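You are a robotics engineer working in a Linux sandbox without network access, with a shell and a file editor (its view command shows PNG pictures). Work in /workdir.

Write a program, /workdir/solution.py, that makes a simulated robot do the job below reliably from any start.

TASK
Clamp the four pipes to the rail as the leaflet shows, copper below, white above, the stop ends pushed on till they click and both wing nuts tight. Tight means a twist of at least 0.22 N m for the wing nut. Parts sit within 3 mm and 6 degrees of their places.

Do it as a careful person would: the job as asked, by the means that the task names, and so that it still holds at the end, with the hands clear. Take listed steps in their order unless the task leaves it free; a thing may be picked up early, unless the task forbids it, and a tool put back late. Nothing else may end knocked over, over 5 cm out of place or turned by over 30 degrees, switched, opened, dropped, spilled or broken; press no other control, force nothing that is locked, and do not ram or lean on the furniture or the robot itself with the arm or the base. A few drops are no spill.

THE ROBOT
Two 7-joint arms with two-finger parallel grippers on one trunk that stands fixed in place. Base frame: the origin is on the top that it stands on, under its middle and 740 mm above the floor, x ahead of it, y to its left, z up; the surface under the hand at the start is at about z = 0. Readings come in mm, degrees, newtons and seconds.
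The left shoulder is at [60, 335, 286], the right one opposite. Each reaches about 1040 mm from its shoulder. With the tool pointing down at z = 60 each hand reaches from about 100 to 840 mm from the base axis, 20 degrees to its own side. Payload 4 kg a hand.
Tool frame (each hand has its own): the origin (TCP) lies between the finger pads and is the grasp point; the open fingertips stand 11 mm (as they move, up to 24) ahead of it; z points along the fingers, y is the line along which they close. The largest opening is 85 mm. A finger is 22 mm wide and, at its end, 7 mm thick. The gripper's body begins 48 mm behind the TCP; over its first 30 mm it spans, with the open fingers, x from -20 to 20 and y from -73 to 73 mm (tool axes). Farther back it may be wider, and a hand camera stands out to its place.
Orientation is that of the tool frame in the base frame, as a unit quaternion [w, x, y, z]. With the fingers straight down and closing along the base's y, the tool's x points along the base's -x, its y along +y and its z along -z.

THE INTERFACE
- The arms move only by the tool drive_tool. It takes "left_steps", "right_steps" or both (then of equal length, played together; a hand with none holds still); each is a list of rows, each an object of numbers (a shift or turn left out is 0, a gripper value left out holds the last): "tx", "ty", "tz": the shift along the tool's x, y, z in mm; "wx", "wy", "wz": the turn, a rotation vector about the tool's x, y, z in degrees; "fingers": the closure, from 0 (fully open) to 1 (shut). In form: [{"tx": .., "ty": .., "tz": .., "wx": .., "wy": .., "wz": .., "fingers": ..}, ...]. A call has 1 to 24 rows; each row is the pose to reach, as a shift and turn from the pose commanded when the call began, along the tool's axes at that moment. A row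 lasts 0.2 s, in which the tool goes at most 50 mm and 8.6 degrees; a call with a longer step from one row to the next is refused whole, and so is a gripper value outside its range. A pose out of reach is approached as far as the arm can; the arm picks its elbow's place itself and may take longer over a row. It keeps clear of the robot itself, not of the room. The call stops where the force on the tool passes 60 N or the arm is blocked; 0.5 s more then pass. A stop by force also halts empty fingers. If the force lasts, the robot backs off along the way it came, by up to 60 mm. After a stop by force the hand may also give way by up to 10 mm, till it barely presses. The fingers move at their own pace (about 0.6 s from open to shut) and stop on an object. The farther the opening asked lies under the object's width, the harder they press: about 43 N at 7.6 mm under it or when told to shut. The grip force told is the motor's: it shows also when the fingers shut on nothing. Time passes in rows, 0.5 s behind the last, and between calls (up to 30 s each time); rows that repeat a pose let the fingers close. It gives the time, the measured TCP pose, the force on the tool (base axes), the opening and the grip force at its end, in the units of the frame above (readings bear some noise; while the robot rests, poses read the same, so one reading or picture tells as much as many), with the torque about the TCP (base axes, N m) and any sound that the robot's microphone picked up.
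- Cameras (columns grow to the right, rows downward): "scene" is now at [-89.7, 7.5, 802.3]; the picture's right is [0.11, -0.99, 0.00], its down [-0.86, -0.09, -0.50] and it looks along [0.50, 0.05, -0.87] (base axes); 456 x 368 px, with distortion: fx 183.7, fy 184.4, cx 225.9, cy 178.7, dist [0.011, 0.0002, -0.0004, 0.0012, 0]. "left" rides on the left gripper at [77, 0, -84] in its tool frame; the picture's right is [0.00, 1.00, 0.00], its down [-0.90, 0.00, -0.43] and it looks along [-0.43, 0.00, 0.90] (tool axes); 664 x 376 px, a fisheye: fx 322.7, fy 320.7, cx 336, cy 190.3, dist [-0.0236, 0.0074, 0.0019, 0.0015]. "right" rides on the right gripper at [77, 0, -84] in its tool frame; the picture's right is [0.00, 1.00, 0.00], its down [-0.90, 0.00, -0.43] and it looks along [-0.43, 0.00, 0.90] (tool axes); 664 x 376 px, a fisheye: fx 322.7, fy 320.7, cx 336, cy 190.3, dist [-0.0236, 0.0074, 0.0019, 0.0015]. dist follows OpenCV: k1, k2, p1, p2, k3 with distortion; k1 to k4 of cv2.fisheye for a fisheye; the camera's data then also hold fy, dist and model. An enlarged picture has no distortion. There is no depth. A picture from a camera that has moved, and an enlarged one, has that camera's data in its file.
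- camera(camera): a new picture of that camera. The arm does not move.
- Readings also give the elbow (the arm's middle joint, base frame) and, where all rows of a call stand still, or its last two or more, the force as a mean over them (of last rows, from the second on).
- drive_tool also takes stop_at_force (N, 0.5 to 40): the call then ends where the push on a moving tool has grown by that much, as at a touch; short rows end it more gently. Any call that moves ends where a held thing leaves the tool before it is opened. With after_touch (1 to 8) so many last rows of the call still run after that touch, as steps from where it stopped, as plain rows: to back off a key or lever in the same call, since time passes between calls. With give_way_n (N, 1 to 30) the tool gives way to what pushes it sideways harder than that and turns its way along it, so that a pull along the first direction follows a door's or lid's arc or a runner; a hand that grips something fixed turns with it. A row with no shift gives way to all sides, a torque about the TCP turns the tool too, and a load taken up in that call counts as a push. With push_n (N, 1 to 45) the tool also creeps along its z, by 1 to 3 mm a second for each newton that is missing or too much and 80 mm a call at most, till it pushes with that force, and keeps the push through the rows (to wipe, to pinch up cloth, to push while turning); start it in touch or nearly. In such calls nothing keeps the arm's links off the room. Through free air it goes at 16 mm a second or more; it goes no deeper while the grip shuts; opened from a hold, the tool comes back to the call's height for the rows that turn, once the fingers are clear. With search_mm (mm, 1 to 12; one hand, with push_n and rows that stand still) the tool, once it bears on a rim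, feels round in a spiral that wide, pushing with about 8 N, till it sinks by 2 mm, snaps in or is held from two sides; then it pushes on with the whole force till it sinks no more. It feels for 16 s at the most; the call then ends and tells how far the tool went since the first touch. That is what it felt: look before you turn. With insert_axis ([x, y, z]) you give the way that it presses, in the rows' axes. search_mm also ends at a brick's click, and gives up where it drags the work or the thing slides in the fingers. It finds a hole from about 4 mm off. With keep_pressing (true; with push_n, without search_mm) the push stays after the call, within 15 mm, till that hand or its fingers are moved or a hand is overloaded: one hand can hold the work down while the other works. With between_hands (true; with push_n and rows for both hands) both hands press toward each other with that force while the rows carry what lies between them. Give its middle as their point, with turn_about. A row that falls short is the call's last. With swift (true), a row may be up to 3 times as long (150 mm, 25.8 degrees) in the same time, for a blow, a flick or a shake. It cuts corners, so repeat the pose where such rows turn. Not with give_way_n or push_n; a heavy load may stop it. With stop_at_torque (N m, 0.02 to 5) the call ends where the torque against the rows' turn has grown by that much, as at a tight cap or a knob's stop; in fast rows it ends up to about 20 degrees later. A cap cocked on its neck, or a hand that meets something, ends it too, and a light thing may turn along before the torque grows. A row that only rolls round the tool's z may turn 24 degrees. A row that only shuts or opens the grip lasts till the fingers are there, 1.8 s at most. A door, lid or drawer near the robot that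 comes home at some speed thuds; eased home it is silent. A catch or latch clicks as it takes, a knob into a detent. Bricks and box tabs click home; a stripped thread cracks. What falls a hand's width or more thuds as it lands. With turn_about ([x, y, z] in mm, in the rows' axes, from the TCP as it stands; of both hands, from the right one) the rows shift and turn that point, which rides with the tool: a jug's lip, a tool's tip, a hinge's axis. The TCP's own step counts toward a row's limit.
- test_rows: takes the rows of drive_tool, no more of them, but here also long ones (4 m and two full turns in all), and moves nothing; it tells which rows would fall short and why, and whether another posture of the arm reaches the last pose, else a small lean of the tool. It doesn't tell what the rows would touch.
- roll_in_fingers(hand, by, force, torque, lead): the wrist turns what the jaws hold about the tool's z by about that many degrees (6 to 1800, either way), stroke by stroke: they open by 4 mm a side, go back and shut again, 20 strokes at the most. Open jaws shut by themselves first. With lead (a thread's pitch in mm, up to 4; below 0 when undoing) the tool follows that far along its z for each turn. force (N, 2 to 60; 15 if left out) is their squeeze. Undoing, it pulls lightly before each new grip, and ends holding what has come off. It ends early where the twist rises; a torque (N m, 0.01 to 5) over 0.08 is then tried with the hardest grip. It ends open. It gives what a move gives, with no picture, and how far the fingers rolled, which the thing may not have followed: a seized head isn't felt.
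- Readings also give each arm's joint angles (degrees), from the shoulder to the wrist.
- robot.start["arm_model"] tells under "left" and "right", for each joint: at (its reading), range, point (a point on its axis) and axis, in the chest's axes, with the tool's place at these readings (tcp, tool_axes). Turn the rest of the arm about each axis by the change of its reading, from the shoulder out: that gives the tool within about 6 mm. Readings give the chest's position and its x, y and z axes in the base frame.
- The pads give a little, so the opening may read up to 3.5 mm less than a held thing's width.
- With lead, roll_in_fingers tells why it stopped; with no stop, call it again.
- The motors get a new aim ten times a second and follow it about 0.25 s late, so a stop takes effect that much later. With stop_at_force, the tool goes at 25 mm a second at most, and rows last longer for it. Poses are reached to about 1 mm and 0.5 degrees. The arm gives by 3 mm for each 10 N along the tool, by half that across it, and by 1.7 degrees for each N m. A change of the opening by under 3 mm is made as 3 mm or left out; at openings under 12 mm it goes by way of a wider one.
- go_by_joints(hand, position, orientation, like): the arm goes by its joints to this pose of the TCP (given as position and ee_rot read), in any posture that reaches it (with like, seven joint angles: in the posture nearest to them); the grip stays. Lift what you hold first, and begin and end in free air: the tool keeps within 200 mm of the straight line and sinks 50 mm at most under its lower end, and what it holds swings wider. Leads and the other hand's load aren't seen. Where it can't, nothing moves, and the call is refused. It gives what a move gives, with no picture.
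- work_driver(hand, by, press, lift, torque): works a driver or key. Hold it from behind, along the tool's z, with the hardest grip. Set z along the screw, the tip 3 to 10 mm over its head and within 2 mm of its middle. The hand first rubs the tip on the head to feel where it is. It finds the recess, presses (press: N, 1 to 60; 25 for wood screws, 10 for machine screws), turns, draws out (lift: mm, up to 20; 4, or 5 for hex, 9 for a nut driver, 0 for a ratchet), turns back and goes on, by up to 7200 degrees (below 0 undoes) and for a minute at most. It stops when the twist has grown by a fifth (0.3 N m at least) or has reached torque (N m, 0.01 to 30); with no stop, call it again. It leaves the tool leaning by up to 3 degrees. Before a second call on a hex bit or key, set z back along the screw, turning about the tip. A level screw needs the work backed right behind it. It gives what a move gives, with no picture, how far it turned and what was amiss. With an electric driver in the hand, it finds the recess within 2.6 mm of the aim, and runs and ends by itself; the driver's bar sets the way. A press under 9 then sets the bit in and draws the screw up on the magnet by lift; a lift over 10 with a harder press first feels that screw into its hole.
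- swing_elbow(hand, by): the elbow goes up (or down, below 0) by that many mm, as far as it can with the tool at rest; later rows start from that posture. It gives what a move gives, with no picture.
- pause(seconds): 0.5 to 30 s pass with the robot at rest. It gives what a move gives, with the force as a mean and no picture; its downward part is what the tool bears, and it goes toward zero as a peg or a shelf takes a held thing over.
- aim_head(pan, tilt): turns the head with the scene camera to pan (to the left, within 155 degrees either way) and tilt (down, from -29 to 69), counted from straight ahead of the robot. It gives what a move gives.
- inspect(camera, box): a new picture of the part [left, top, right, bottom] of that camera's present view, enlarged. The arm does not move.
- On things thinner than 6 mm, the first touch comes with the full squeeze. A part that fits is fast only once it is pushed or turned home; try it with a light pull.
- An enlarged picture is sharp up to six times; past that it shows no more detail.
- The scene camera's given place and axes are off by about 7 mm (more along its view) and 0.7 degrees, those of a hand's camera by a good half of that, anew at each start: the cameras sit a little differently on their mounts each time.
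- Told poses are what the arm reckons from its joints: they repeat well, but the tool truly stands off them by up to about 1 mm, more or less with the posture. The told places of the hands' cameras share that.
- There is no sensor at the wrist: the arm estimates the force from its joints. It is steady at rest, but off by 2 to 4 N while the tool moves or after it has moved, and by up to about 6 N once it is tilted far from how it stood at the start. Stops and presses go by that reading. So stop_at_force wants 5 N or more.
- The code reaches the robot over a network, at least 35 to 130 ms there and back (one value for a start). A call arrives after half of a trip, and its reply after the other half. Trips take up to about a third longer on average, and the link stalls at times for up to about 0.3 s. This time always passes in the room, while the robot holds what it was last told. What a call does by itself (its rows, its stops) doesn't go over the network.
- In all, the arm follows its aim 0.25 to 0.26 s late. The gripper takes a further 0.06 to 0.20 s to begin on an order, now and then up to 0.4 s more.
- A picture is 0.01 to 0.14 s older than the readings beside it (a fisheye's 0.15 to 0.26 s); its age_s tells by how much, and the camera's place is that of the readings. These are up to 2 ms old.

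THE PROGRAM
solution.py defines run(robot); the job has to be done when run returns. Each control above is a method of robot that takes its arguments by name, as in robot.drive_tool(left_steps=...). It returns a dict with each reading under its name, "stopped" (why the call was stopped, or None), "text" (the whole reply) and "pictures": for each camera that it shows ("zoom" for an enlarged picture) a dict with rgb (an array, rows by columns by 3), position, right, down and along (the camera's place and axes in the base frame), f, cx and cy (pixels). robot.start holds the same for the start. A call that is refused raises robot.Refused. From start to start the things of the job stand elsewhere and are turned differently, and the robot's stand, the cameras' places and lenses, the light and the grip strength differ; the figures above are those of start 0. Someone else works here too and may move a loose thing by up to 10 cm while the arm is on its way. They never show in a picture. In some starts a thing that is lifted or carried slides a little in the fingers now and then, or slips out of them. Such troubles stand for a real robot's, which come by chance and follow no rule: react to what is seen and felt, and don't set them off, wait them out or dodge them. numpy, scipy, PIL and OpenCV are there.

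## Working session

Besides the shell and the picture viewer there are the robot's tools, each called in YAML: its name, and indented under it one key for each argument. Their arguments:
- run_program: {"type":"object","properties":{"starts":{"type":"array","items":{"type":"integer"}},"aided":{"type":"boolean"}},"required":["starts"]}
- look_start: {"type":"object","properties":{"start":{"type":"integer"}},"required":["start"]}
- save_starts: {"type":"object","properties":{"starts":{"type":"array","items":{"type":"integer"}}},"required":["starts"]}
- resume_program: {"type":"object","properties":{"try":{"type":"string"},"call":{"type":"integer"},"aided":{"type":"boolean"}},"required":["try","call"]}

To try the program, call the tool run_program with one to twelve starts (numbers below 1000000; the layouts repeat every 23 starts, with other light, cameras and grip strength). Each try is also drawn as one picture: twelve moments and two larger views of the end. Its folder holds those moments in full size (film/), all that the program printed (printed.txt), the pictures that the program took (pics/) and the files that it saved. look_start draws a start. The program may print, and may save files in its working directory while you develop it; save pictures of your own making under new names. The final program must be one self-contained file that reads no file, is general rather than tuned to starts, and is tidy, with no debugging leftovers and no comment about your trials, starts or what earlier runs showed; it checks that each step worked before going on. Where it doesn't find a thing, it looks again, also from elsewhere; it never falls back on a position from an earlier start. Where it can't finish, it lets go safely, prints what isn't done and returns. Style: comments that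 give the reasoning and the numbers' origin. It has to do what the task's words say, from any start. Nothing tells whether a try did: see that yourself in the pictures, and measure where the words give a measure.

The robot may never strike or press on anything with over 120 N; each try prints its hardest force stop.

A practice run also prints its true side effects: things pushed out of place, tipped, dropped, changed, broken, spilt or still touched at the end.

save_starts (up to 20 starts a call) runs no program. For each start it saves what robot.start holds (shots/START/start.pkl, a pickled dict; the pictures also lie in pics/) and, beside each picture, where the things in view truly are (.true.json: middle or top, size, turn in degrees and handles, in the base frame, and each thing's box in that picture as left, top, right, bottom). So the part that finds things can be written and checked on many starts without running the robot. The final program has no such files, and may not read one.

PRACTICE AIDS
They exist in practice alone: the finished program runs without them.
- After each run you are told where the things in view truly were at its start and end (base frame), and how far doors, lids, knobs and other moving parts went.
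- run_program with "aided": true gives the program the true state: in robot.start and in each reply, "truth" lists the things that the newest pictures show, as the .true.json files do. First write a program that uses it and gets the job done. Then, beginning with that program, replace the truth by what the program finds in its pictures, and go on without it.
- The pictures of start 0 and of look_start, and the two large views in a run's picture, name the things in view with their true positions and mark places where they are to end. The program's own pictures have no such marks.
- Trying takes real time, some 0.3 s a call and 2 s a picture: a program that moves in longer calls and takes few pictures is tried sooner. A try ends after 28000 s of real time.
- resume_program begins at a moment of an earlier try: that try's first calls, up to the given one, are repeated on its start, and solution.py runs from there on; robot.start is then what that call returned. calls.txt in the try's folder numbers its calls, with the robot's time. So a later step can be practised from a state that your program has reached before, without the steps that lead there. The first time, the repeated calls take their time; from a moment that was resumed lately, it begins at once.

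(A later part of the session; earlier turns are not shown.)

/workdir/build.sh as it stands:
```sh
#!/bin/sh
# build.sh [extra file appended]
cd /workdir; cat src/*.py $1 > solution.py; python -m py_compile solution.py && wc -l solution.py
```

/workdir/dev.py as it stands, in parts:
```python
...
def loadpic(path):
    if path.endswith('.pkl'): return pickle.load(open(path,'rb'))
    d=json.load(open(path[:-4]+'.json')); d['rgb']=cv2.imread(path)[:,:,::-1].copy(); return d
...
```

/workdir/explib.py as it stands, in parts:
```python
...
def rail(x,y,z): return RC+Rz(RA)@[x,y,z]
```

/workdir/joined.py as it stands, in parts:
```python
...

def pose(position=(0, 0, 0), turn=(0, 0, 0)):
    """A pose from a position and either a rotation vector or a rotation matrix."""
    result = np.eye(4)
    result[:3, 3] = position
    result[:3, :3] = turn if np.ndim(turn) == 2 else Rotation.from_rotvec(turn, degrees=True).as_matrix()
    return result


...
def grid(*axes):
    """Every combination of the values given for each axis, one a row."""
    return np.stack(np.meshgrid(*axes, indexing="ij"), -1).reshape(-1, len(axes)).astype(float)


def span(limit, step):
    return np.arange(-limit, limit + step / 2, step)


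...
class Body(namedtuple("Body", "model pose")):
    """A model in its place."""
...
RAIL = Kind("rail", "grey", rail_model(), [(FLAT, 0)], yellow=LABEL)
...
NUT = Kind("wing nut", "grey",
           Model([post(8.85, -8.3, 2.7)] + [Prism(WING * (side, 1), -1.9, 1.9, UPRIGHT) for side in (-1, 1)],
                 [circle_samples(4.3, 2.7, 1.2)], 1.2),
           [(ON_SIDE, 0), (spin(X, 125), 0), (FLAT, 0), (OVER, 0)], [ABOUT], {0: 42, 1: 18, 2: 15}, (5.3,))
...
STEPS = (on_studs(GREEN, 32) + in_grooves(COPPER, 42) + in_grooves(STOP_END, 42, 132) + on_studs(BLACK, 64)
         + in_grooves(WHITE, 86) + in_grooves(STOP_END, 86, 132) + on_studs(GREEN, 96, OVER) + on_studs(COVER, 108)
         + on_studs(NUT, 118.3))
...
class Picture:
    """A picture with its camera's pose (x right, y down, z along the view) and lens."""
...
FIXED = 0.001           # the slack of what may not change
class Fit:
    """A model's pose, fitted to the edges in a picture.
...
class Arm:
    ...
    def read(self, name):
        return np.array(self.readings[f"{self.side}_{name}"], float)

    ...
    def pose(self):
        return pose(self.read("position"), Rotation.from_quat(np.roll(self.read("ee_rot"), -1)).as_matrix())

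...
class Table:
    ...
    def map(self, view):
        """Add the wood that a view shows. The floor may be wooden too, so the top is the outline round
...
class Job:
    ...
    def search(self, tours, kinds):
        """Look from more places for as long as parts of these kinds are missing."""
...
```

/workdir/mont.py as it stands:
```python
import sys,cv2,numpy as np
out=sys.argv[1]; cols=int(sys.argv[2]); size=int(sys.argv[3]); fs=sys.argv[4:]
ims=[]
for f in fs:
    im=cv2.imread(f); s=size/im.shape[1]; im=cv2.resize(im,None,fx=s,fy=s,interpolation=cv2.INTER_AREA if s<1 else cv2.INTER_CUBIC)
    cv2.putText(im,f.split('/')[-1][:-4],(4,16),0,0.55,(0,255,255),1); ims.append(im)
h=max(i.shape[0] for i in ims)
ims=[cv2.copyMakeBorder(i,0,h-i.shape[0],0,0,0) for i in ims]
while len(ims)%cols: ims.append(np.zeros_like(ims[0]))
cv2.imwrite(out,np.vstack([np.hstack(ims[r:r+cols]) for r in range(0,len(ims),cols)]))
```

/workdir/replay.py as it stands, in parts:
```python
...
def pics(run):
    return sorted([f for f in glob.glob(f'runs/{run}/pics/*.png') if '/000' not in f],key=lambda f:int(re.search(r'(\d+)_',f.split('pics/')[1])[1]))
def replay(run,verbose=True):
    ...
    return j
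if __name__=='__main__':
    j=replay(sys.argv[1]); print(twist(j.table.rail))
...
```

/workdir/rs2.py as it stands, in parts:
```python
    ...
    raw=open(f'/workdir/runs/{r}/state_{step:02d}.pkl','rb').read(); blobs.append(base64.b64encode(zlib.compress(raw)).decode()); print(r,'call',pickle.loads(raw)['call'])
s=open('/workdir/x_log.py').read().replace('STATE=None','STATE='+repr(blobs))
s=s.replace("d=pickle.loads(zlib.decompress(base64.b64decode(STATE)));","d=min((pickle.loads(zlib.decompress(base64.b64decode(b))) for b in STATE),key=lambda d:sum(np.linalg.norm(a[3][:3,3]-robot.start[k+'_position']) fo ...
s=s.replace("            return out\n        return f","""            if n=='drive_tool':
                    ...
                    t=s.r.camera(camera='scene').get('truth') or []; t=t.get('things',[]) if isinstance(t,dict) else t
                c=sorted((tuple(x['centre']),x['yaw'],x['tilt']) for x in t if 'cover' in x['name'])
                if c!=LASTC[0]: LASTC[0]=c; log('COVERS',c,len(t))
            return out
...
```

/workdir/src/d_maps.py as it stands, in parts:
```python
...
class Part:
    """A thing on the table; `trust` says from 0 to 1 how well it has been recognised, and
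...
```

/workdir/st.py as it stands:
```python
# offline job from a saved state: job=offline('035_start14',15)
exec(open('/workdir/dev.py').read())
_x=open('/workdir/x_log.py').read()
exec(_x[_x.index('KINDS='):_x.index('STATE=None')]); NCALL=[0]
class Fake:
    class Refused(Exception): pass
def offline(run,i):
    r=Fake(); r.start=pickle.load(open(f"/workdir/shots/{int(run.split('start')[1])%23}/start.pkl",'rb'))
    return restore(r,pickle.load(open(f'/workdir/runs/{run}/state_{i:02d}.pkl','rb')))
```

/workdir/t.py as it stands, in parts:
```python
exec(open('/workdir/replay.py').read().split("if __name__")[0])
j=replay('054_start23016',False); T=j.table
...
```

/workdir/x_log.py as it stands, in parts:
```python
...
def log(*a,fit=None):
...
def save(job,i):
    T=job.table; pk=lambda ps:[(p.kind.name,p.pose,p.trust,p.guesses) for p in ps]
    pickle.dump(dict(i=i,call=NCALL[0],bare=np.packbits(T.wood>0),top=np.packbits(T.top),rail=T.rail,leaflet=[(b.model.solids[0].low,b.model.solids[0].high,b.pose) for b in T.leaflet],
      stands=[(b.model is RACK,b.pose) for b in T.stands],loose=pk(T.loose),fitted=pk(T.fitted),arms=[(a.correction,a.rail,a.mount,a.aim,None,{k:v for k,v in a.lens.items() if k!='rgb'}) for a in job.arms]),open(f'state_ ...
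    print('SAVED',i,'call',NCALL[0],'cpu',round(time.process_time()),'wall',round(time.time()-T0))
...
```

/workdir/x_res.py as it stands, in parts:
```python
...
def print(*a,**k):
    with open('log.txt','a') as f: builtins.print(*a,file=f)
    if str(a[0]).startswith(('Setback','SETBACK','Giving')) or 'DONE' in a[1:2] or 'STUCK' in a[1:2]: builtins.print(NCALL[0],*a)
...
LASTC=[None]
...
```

View /workdir/m.png

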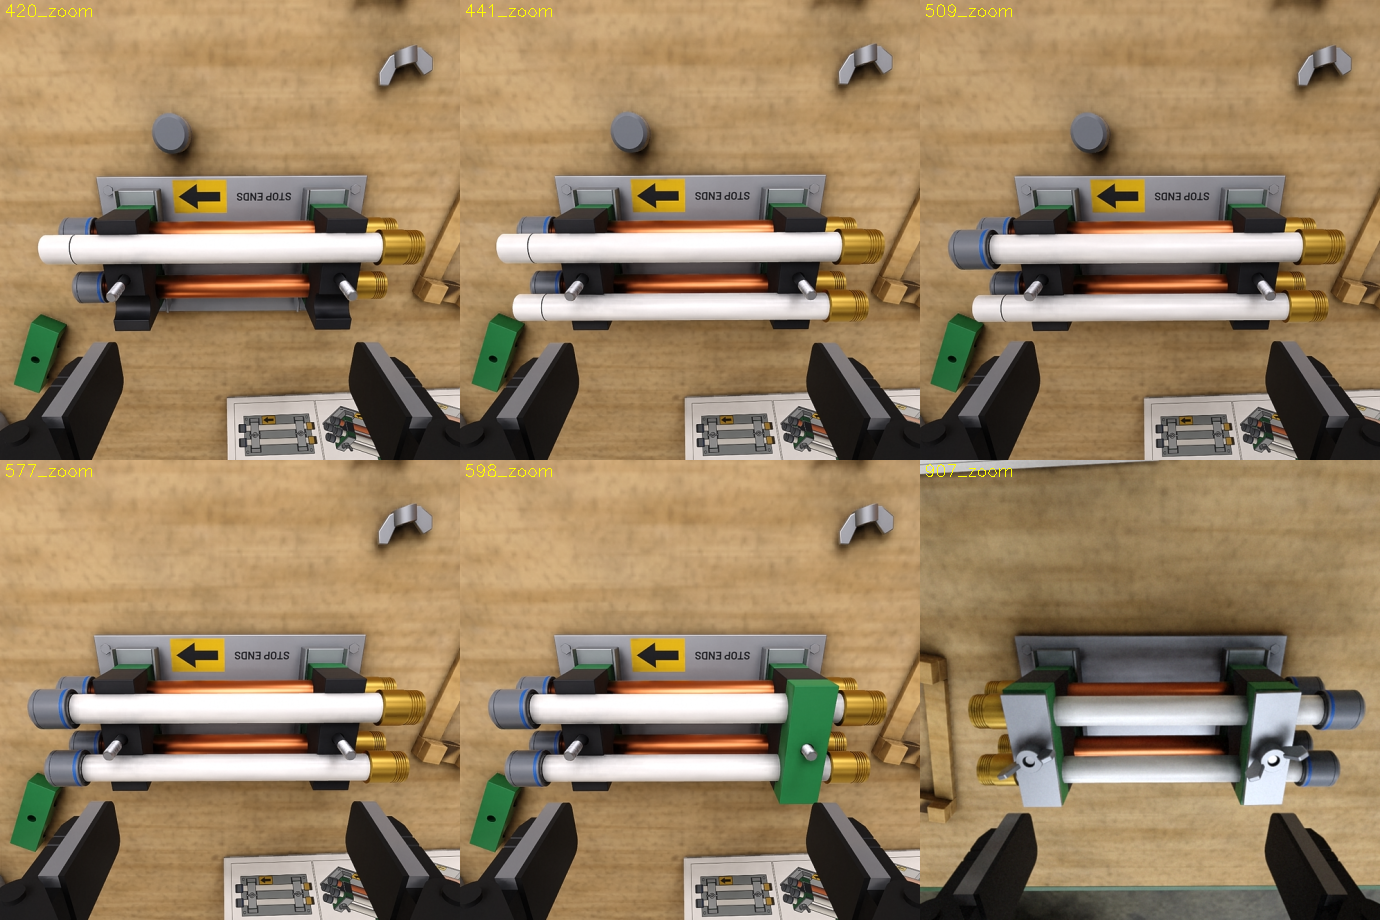

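```bash
cd /workdir && cat > pipepos.py <<'E'
# pipepos.py run : axial places of the white pipes in all review pictures
exec(open('/workdir/replay.py').read().split("if __name__")[0])
run=sys.argv[1]; j=replay(run,False)
for f in pics(run):
    n=int(re.search(r'(\d+)_',f.split('pics/')[1])[1])
    if 'zoom' not in f or n<int(sys.argv[2]): continue
    d=loadpic(f)
    if d['position'][2]<315: continue
    best=None
    for a in j.arms:
        p=Picture(d,a.correction); asm=[Body(k.model,a.rail@g) for k,g in STEPS[:12]]
        r=Fit(p,RAIL.model,a.rail,a.rail,[1.5,1.5,.5,FIXED,FIXED,.3],asm)
        if best is None or r.support>best[0].support: best=r,p,a
    r,p,a=best; out=[]
    for i in (8,9,10,11):
        k,g=STEPS[i]; scr=[Body(kk.model,r.pose@gg) for ii,(kk,gg) in enumerate(STEPS[:16]) if ii!=i]+[Body(RAIL.model,r.pose)]
        ft=Fit(p,k.model,r.pose@g,r.pose@g,[15,1,FIXED,FIXED,FIXED,.3],scr,grid(span(30,1),[0],[0],[0],[0],[0]))
        out.append((round(float(ft.change[0]),1),round(float(ft.support),2)))
    print(n,a.side,round(float(r.support),2),out)
E
python pipepos.py 054_start23014 430; P=runs/054_start23014/pics; python mont.py m.png 3 460 $P/{618,640,674,794,708,825}_zoom.png
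```

```text
441 right 0.88 [(2.1, 0.77), (2.1, 0.83), (-27.6, 0.46), (-5.5, 0.29)]
509 right 0.87 [(-1.0, 0.72), (0.2, 0.8), (-0.3, 0.8), (-5.7, 0.32)]
577 right 0.86 [(0.9, 0.76), (-0.8, 0.68), (-0.5, 0.81), (-0.0, 0.81)]
598 right 0.85 [(-1.3, 0.74), (-0.8, 0.67), (-0.5, 0.8), (-0.0, 0.8)]
618 right 0.84 [(-1.4, 0.8), (-1.0, 0.81), (-0.4, 0.83), (0.1, 0.84)]
640 right 0.83 [(-1.6, 0.81), (-1.1, 0.81), (-0.3, 0.82), (0.2, 0.87)]
674 left 0.78 [(-1.3, 0.76), (-0.8, 0.76), (-0.2, 0.79), (0.2, 0.78)]
794 left 0.78 [(-0.5, 0.72), (0.0, 0.68), (-0.7, 0.76), (-0.3, 0.76)]
907 left 0.8 [(3.2, 0.68), (8.8, 0.66), (2.8, 0.57), (8.7, 0.77)]
```

View /workdir/m.png

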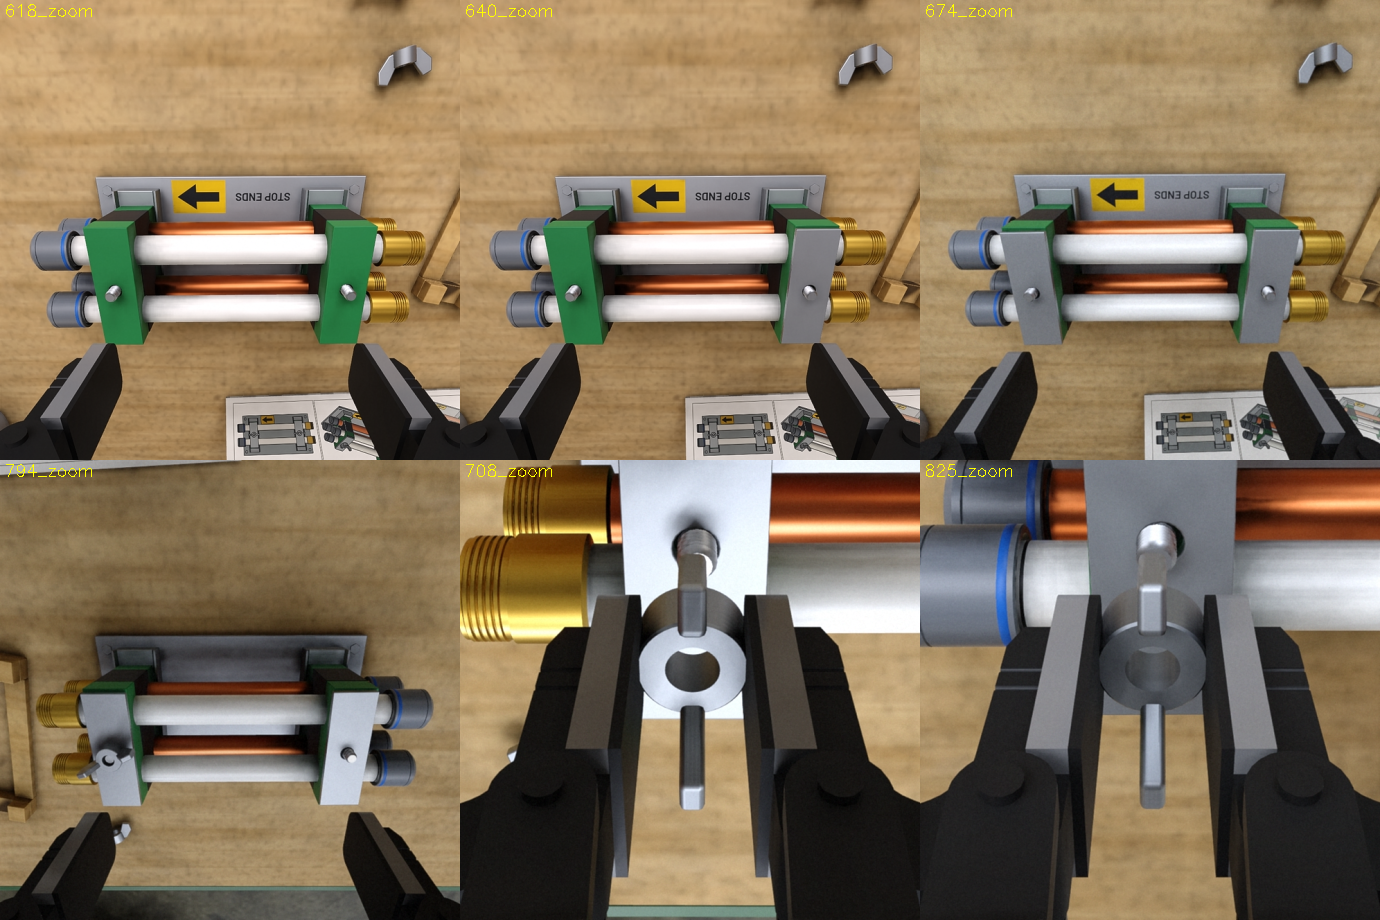

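```bash
cd /workdir && cat > t.py <<'E'
exec(open('/workdir/replay.py').read().split("if __name__")[0])
run='054_start23014'; j=replay(run,False)
for n in (708,825):
  d=loadpic(f'runs/{run}/pics/{n}_zoom.png')
  for a in j.arms:
    p=Picture(d,a.correction); out=[]
    for i in ((8,9) if n==708 else (10,11,4,5)):
        k,g=STEPS[i]; scr=[Body(kk.model,a.rail@gg) for ii,(kk,gg) in enumerate(STEPS[:16]) if ii!=i]
        ft=Fit(p,k.model,a.rail@g,a.rail@g,[15,1,FIXED,FIXED,FIXED,.3],scr,grid(span(15,.5),[0],[0],[0],[0],[0]))
        out.append((round(float(ft.change[0]),1),round(float(ft.support),2),len(ft.points)))
    print(n,a.side,out)
E
python t.py; tail -112 runs/054_start23014/calls.txt | awk '{printf "%s:%s:%s ", $1,$2,substr($4,1,4)}'; P=runs/054_start23014/pics; python mont.py m.png 3 460 $P/{797,808,815}_zoom.png runs/054_start23014/film/{10,11}*.png
```

```text
708 left [(0.5, 0.66, 134), (0.0, 0.0, 0)]
708 right [(7.1, 0.6, 141), (0.0, 0.0, 0)]
825 left [(0.0, 0.0, 0), (-0.5, 0.86, 165), (0.0, 0.0, 0), (-0.7, 0.85, 114)]
825 right [(0.0, 0.0, 0), (-1.6, 0.45, 184), (0.0, 0.0, 0), (0.3, 0.85, 81)]
739:1202.1:driv 740:1202.2:insp 741:1203.6:test 742:1204.7:driv 743:1205.9:driv 744:1209.7:driv 745:1210.7:driv 746:1212.1:driv 747:1213.1:driv 748:1214.4:driv 749:1216.4:test 750:1219.2:driv 751:1219.3:insp 752:1220.5:driv 753:1224.7:driv 754:1225.7:driv 755:1227.1:driv 756:1227.7:test 757:1231.7:driv 758:1231.8:insp 759:1232.6:test 760:1234.1:driv 761:1235.3:driv 762:1239.0:driv 763:1240.2:driv 764:1241.2:driv 765:1242.8:driv 766:1243.2:test 767:1246.4:driv 768:1246.5:insp 769:1247.7:driv 770:1249.5:driv 771:1252.2:driv 772:1253.2:driv 773:1255.9:driv 774:1259.0:driv 775:1260.0:driv 776:1261.0:driv 777:1262.2:driv 778:1264.1:driv 779:1266.2:driv 780:1267.4:driv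 781:1269.3:driv 782:1271.2:driv 783:1272.5:driv 784:1274.3:driv 785:1276.4:driv 786:1277.7:driv 787:1279.6:driv 788:1281.5:driv 789:1282.7:driv 790:1284.6:driv 791:1286.6:driv 792:1287.8:driv 793:1289.7:driv 794:1291.6:driv 795:1292.8:driv 796:1294.7:driv 797:1296.7:driv 798:1298.1:driv 799:1300.0:driv 800:1301.9:driv 801:1303.2:driv 802:1305.0:driv 803:1307.0:driv 804:1308.4:driv 805:1310.4:driv 806:1312.3:driv 807:1313.5:driv 808:1315.4:driv 809:1317.3:driv 810:1318.6:driv 811:1320.5:driv 812:1322.4:driv 813:1323.6:driv 814:1325.5:driv 815:1327.5:driv 816:1328.9:driv 817:1330.8:driv 818:1332.7:driv 819:1334.0:driv 820:1335.9:driv 821:1338.0:driv 822:1339.4:driv 823:1341.4:driv 824:1343.2:driv 825:1344.5:driv 826:1346.4:driv 827:1348.3:driv 828:1349.8:driv 829:1352.6:driv 830:1355.4:driv 831:1356.6:driv 832:1358.8:driv 833:1360.9:driv 834:1362.1:driv 835:1367.1:driv 836:1368.3:driv 837:1370.5:driv 838:1372.8:driv 839:1374.0:driv 840:1376.6:driv 841:1377.6:driv 842:1378.6:driv 843:1379.8:driv 844:1381.3:driv 845:1384.3:swin 846:1384.5:test 847:1387.7:driv 848:1387.8:insp 849:1388.3:test 850:1392.2:driv 
```

View /workdir/m.png

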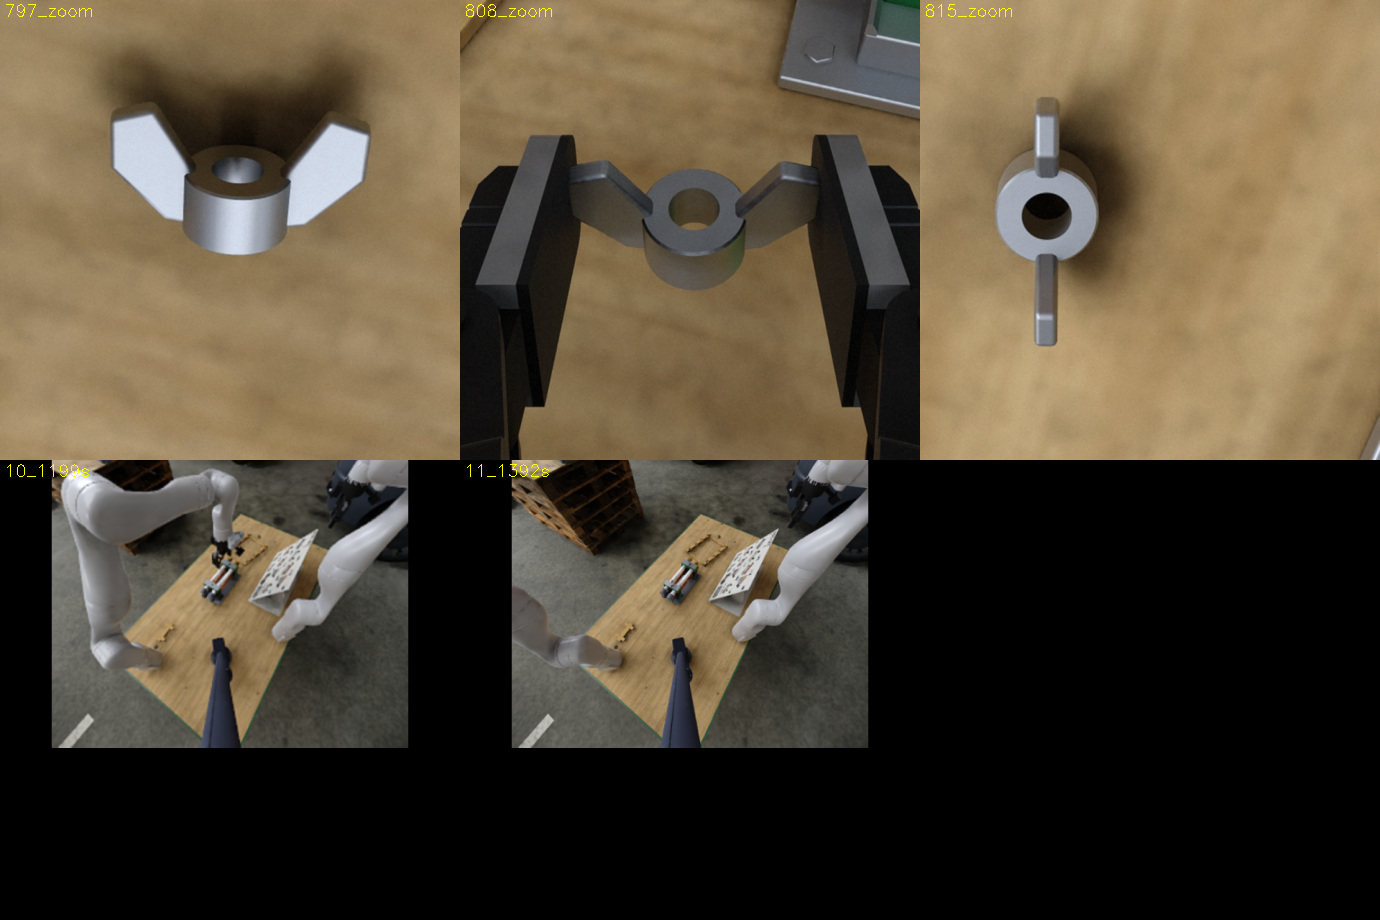

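```bash
cd /workdir; sed -n '/^def save/,/^STATE/p' x_log.py | cut -c1-330; sed -n 1,7p x_log.py | cut -c1-200; sed -n 733,738p runs/054_start23014/calls.txt
```

```text
def save(job,i):
    T=job.table; pk=lambda ps:[(p.kind.name,p.pose,p.trust,p.guesses) for p in ps]
    pickle.dump(dict(i=i,call=NCALL[0],bare=np.packbits(T.wood>0),top=np.packbits(T.top),rail=T.rail,leaflet=[(b.model.solids[0].low,b.model.solids[0].high,b.pose) for b in T.leaflet],
      stands=[(b.model is RACK,b.pose) for b in T.stands],loose=pk(T.loose),fitted=pk(T.fitted),arms=[(a.correction,a.rail,a.mount,a.aim,None,{k:v for k,v in a.lens.items() if k!='rgb'}) for a in job.arms]),open(f'state_{i:02d}.pkl','wb'))
    print('SAVED',i,'call',NCALL[0],'cpu',round(time.process_time()),'wall',round(time.time()-T0))
def restore(robot,d):
    st=robot.start; st.setdefault('pictures',{})
    for side,a in zip(('left','right'),d['arms']): st['pictures'][side]=dict(a[5],rgb=np.zeros((376,664,3),np.uint8))
    job=Job(robot); T=job.table; sh=T.wood.shape; up=lambda ps:[Part(KINDS[n],p,t,g) for n,p,t,g in ps]
    T.wood=np.unpackbits(d['bare'])[:T.wood.size].reshape(sh)*1.0; T.top=np.unpackbits(d['top'])[:T.wood.size].reshape(sh); T.rail=d['rail']
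    T.leaflet[:]=[Body(LEAFLET,level(p@spin(Y,50))@spin(Y,-61)) for l,h,p in d['leaflet']]; T.stands=[Body(RACK if r else BATTEN,p) for r,p in d['stands']]
    T.loose,T.fitted=up(d['loose']),up(d['fitted'])
    for a,x in zip(job.arms,d['arms']): a.correction,a.rail,a.mount,a.aim=x[:4]
    NCALL[0]=d['call']
    return job
STATE=None
import pickle, time, traceback
np.set_printoptions(precision=2,suppress=True,linewidth=200)
LIMIT=3600; VERBOSE=True; JOB=[None]; NCALL=[0]; T0=time.time()
import builtins
def print(*a,**k):
    with open('log.txt','a') as f: builtins.print(*a,file=f)
    if str(a[0]).startswith(('Setback','SETBACK','Giving')) or 'DONE' in a[1:2] or 'STUCK' in a[1:2]: builtins.print(NCALL[0],*a)
733 1193.0 s drive_tool
734 1195.7 s swing_elbow
735 1195.9 s test_rows
736 1199.1 s drive_tool
737 1199.2 s inspect
738 1199.9 s test_rows
```

```bash
cd /workdir && cat > mkstate.py <<'E'
# mkstate.py run step call : state file for a final-build run whose remaining loose parts are nuts (step 16/17)
exec(open('/workdir/replay.py').read().split("if __name__")[0])
import time; T0=0
run,step,call=sys.argv[1],int(sys.argv[2]),int(sys.argv[3]); j=replay(run,False); T=j.table
T.fitted=[Part(k,g) for k,g in STEPS[:step]]
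T.loose=[p for p in T.loose if p.kind is NUT and any(np.hypot(*(p.pose[:2,3]-q))<20 for q in eval(sys.argv[4]))]
print([p.pose[:3,3] for p in T.loose])
for a in j.arms: a.aim=None
NCALL[0]=call; os.chdir(f'runs/{run}'); save(j,step)
E
python mkstate.py 054_start23014 17 737 "[(624,-68)]"
python - <<'E'
s=open('/workdir/x_log.py').read()
s=s.replace("    NCALL[0]=d['call']","    for a in job.arms: a.aim=a.pose if a.aim is None else a.aim\n    NCALL[0]=d['call']")
open('/workdir/x_log.py','w').write(s)
s=open('/workdir/rs2.py').read()
s=s.replace("key=lambda d:sum(","key=lambda d:0 if d['arms'][0][3] is None else sum(")
s=s.replace("""c=sorted((tuple(x['centre']),x['yaw'],x['tilt']) for x in t if 'cover' in x['name'])
                if c!=LASTC[0]: LASTC[0]=c; log('COVERS',c,len(t))""","""c={(x['name'][:6],*map(int,x['centre']),int(x['yaw']) if 'stop' not in x['name'] and 'nut' not in x['name'] else 0,x['tilt']) for x in t}
                if c-(LASTC[0] or set()): log('TRUTH',sorted(c-(LASTC[0] or set())),out['left_wrist_force'],out['right_wrist_force'])
                LASTC[0]=c""")
open('/workdir/rs2.py','w').write(s)
E
python rs2.py 17 054_start23014
```

```text
[array([627.07, -66.59,   8.82])]
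SAVED 17 call 737 cpu 36 wall 1798603990
2473 solution.py
054_start23014 call 737
```

resume_program:
  try: "054_start23014"
  call: 737
  aided: true

```text
start 23014: the program ran to its end; ended at 1395 s after 114 calls; force stops 0; side effects: none; picture: runs/055_start23014/film.png
truly, at the start (base frame, mm): green clamp half middle [316.0, 119.0, 10.0], turned 108.0 degrees; black middle clamp middle [272.0, -125.0, 22.0], turned -5.0 degrees; green clamp half middle [172.0, -7.0, 10.0], turned 108.0 degrees; clamp cover plate middle [210.0, 245.0, 16.0], turned 137.0 degrees; green clamp half middle [535.0, -16.0, 10.0], turned 36.0 degrees; black middle clamp middle [434.0, 240.0, 22.0], turned -124.0 degrees; green clamp half middle [49.0, 106.0, 10.0], turned 123.0 degrees; clamp cover plate middle [160.0, 291.0, 16.0], turned 137.0 degrees; copper pipe length middle [612.0, -227.0, 25.0], turned 123.0 degrees; copper pipe length middle [645.0, -277.0, 25.0], turned 123.0 degrees; white pipe length middle [678.0, -327.0, 25.0], turned 123.0 degrees; white pipe length middle [711.0, -377.0, 25.0], turned 123.0 degrees; wing nut middle [624.0, -68.0, 9.0], turned -31.0 degrees; wing nut middle [644.0, -11.0, 9.0], turned -52.0 degrees; pipe stop end middle [564.0, -143.0, 14.0], turned -68.0 degrees; pipe stop end middle [754.0, -116.0, 14.0], turned 98.0 degrees
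truly, at the end (base frame, mm): green clamp half middle [357.0, -18.0, 32.0], turned 135.0 degrees; black middle clamp middle [357.0, -18.0, 64.0], turned -45.0 degrees; green clamp half middle [357.0, -18.0, 96.0], turned 135.0 degrees; clamp cover plate middle [478.0, -138.0, 108.0], turned 135.0 degrees; green clamp half middle [478.0, -138.0, 32.0], turned 135.0 degrees; black middle clamp middle [477.0, -138.0, 64.0], turned 135.0 degrees; green clamp half middle [478.0, -138.0, 96.0], turned 135.0 degrees; clamp cover plate middle [357.0, -18.0, 108.0], turned 136.0 degrees; copper pipe length middle [435.0, -60.0, 42.0], turned 45.0 degrees; copper pipe length middle [400.0, -96.0, 42.0], turned 45.0 degrees; white pipe length middle [435.0, -61.0, 86.0], turned 45.0 degrees; white pipe length middle [400.0, -96.0, 86.0], turned 45.0 degrees; wing nut middle [357.0, -18.0, 121.0], turned 158.0 degrees; wing nut middle [477.0, -138.0, 121.0], turned 157.0 degrees; pipe stop end middle [341.0, 33.0, 42.0], turned -135.0 degrees; pipe stop end middle [342.0, 32.0, 86.0], turned -134.0 degrees
851 [851 1395s] DONE
```

```bash
cd /workdir; grep -v "carry\|leeway" runs/055_start23014/log.txt | cut -c1-230 | tail -48
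```

```text
[739 1199s] TRUTH [('black ', 357, -18, 64, -45, 0), ('black ', 477, -138, 64, 135, 0), ('clamp ', 357, -19, 108, 136, 0), ('clamp ', 478, -138, 108, 135, 0), ('copper', 400, -96, 42, 45, 90), ('copper', 435, -60, 42, 45, 90), ('g
[740 1202s] examine wing nut 0.96 [-1.7   0.09  0.49 -0.13 -2.45 -2.2 ]
[740 1202s] pick left wing nut 7.5 [620.34 -74.26  25.27] [59. 15.] 52 False
[745 1211s]   short -0.4 [ 1.2 -1.5 -0.1]
[748 1214s] TRUTH [('wing n', 624, -68, 68, 0, 90)] [0.7, -1.7, -0.7] [-2.9, 2.0, 0.2]
[748 1215s] set down 5.34 [610.  -70.    8.3] [ 60. -60.]
[750 1215s] TRUTH [('wing n', 610, -70, 73, 0, 15)] [0.7, 0.9, 0.8] [-2.9, 1.9, 0.2]
[751 1220s] in hand wing nut 0.94 [-0.56  0.61  0.26 -0.   -0.83  0.  ] 42
[752 1220s] TRUTH [('wing n', 610, -70, 63, 0, 14)] [0.8, 2.7, -0.5] [-2.8, 2.0, 0.2]
[753 1221s] TRUTH [('wing n', 610, -71, 13, 0, 14)] [1.5, -0.5, 1.8] [-2.9, 2.0, 0.2]
[753 1225s]   short -0.51 [ 1.5 -0.5  1.8]
[754 1225s] TRUTH [('wing n', 612, -68, 11, 0, 0)] [1.4, -0.3, 1.2] [-2.9, 1.9, 0.2]
[758 1232s] examine wing nut 0.99 [   0.97    1.91    0.      0.01   -0.   -179.87]
[758 1232s] pick left wing nut 2.34 [611.79 -68.82  27.18] [-209.52    0.  ] 38 True
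[762 1240s]   short 0.62 [ 1.1 -0.7 -1.3]
[763 1240s] TRUTH [('wing n', 611, -68, 11, 0, 0)] [0.8, -0.5, -1.5] [-2.8, 1.9, 0.1]
[765 1242s] TRUTH [('wing n', 612, -69, 122, 0, 0)] [2.8, -0.7, -1.5] [-2.9, 1.9, 0.2]
[767 1243s] TRUTH [('wing n', 356, -18, 150, 0, 0)] [1.3, -0.7, -0.8] [-2.9, 1.9, 0.2]
[768 1247s] in hand wing nut 0.89 [-0.24  0.63  0.72 -0.   -0.34 -0.  ] 18
[769 1247s] TRUTH [('wing n', 357, -18, 136, 0, 0)] [0.5, -1.6, 1.1] [-2.9, 1.9, 0.2]
[770 1248s] TRUTH [('wing n', 357, -19, 136, 0, 0)] [0.3, 1.6, -1.0] [-2.9, 1.9, 0.1]
[771 1250s] TRUTH [('wing n', 357, -18, 128, 0, 0)] [0.8, -0.9, -2.0] [-2.9, 1.8, 0.2]
[772 1253s]   touch [0. 0.] -0.32 144.8 [-0.2 -0.5  0. ]
[774 1256s] TRUTH [('wing n', 357, -18, 127, 0, 0)] [-1.6, 2.8, -2.3] [-2.9, 1.8, 0.3]
[775 1260s]   pull 144.0 144.0 [  0.2   0.1 -11. ] [ 0.13  0.11 -0.14]
[782 1269s] TRUTH [('wing n', 357, -18, 126, 0, 0)] [2.1, -0.4, -1.6] [-2.8, 1.9, 0.1]
[782 1272s]   stroke 0.0 90.6 6.38 6.26 17 [ 2.1 -0.4 -1.6] [ 0.23  0.29 -0.2 ] [372. 275. 563.]
[788 1282s]   stroke 0.0 95.1 5.38 5.66 17 [ 3.1 -0.2 -0.9] [ 0.2   0.05 -0.13] [356. 269. 579.]
[793 1288s] TRUTH [('wing n', 357, -18, 125, 0, 0)] [0.3, 2.5, 0.5] [-2.7, 2.0, 0.2]
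[794 1292s]   stroke 0.0 97.4 4.68 5.04 17 [ 2.1 -1.1 -0.4] [ 0.1  -0.1  -0.13] [353. 268. 581.]
[800 1302s]   stroke 0.0 98.2 4.28 4.42 17 [ 3.2 -1.2 -1.7] [ 0.19  0.24 -0.13] [354. 268. 581.]
[805 1309s] TRUTH [('wing n', 357, -18, 124, 0, 0)] [-0.9, 1.9, -0.3] [-2.9, 1.8, 0.1]
[806 1313s]   stroke 0.0 98.1 3.48 3.79 16 [ 2.4  1.8 -1. ] [-0.01 -0.04 -0.24] [354. 268. 581.]
[812 1321s] TRUTH [('wing n', 357, -18, 123, 0, 0)] [2.9, 1.7, 0.3] [-3.0, 1.8, 0.2]
[812 1323s]   stroke 0.0 98.2 2.98 3.17 16 [2.9 1.7 0.3] [ 0.01  0.2  -0.17] [354. 267. 581.]
[818 1333s]   stroke 0.0 98.4 2.28 2.54 16 [ 2.7 -0.2 -0.3] [ 0.19 -0.04 -0.26] [355. 267. 580.]
[823 1339s] TRUTH [('wing n', 357, -18, 122, 0, 0)] [0.3, 1.8, -0.7] [-2.9, 1.8, 0.2]
[824 1343s]   stroke 0.0 98.0 1.68 1.92 16 [5.7 1.1 0.8] [ 0.01  0.39 -0.18] [356. 267. 579.]
[830 1353s] TRUTH [('wing n', 357, -18, 121, 0, 0)] [4.2, 2.5, -0.6] [-3.0, 1.8, 0.2]
[830 1356s]   stroke 0.0 40.1 0.78 1.29 16 [ 4.2  2.5 -0.6] [0.05 0.41 0.  ] [145. 115. 638.]
[836 1366s] TRUTH [('clamp ', 357, -18, 108, 136, 0)] [4.4, 0.0, 0.3] [-2.9, 1.8, 0.2]
[836 1368s]   stroke 0.0 28.7 0.38 0.7 17 [4.4 0.  0.3] [0.49 0.29 0.14] [ 76.  29. 580.]
[841 1376s] TRUTH [('pipe s', 342, 32, 86, 0, 90)] [3.3, 0.9, 0.0] [-3.0, 1.8, 0.1]
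[841 1379s]   stroke 112.44 126.9 0.58 0.48 17 [3.3 0.9 0. ] [ 0.17  0.26 -0.18] [ 44. -60. 445.]
[842 1380s]      108.44 [0.1  0.07 0.3 ] -0.12
[843 1381s]      104.44 [0.12 0.35 0.48] -0.12
[849 1390s] review cover 0.54 0.82 [-0.16  0.22 -0.58  0.56  0.19  0.79]
[851 1395s] DONE
```

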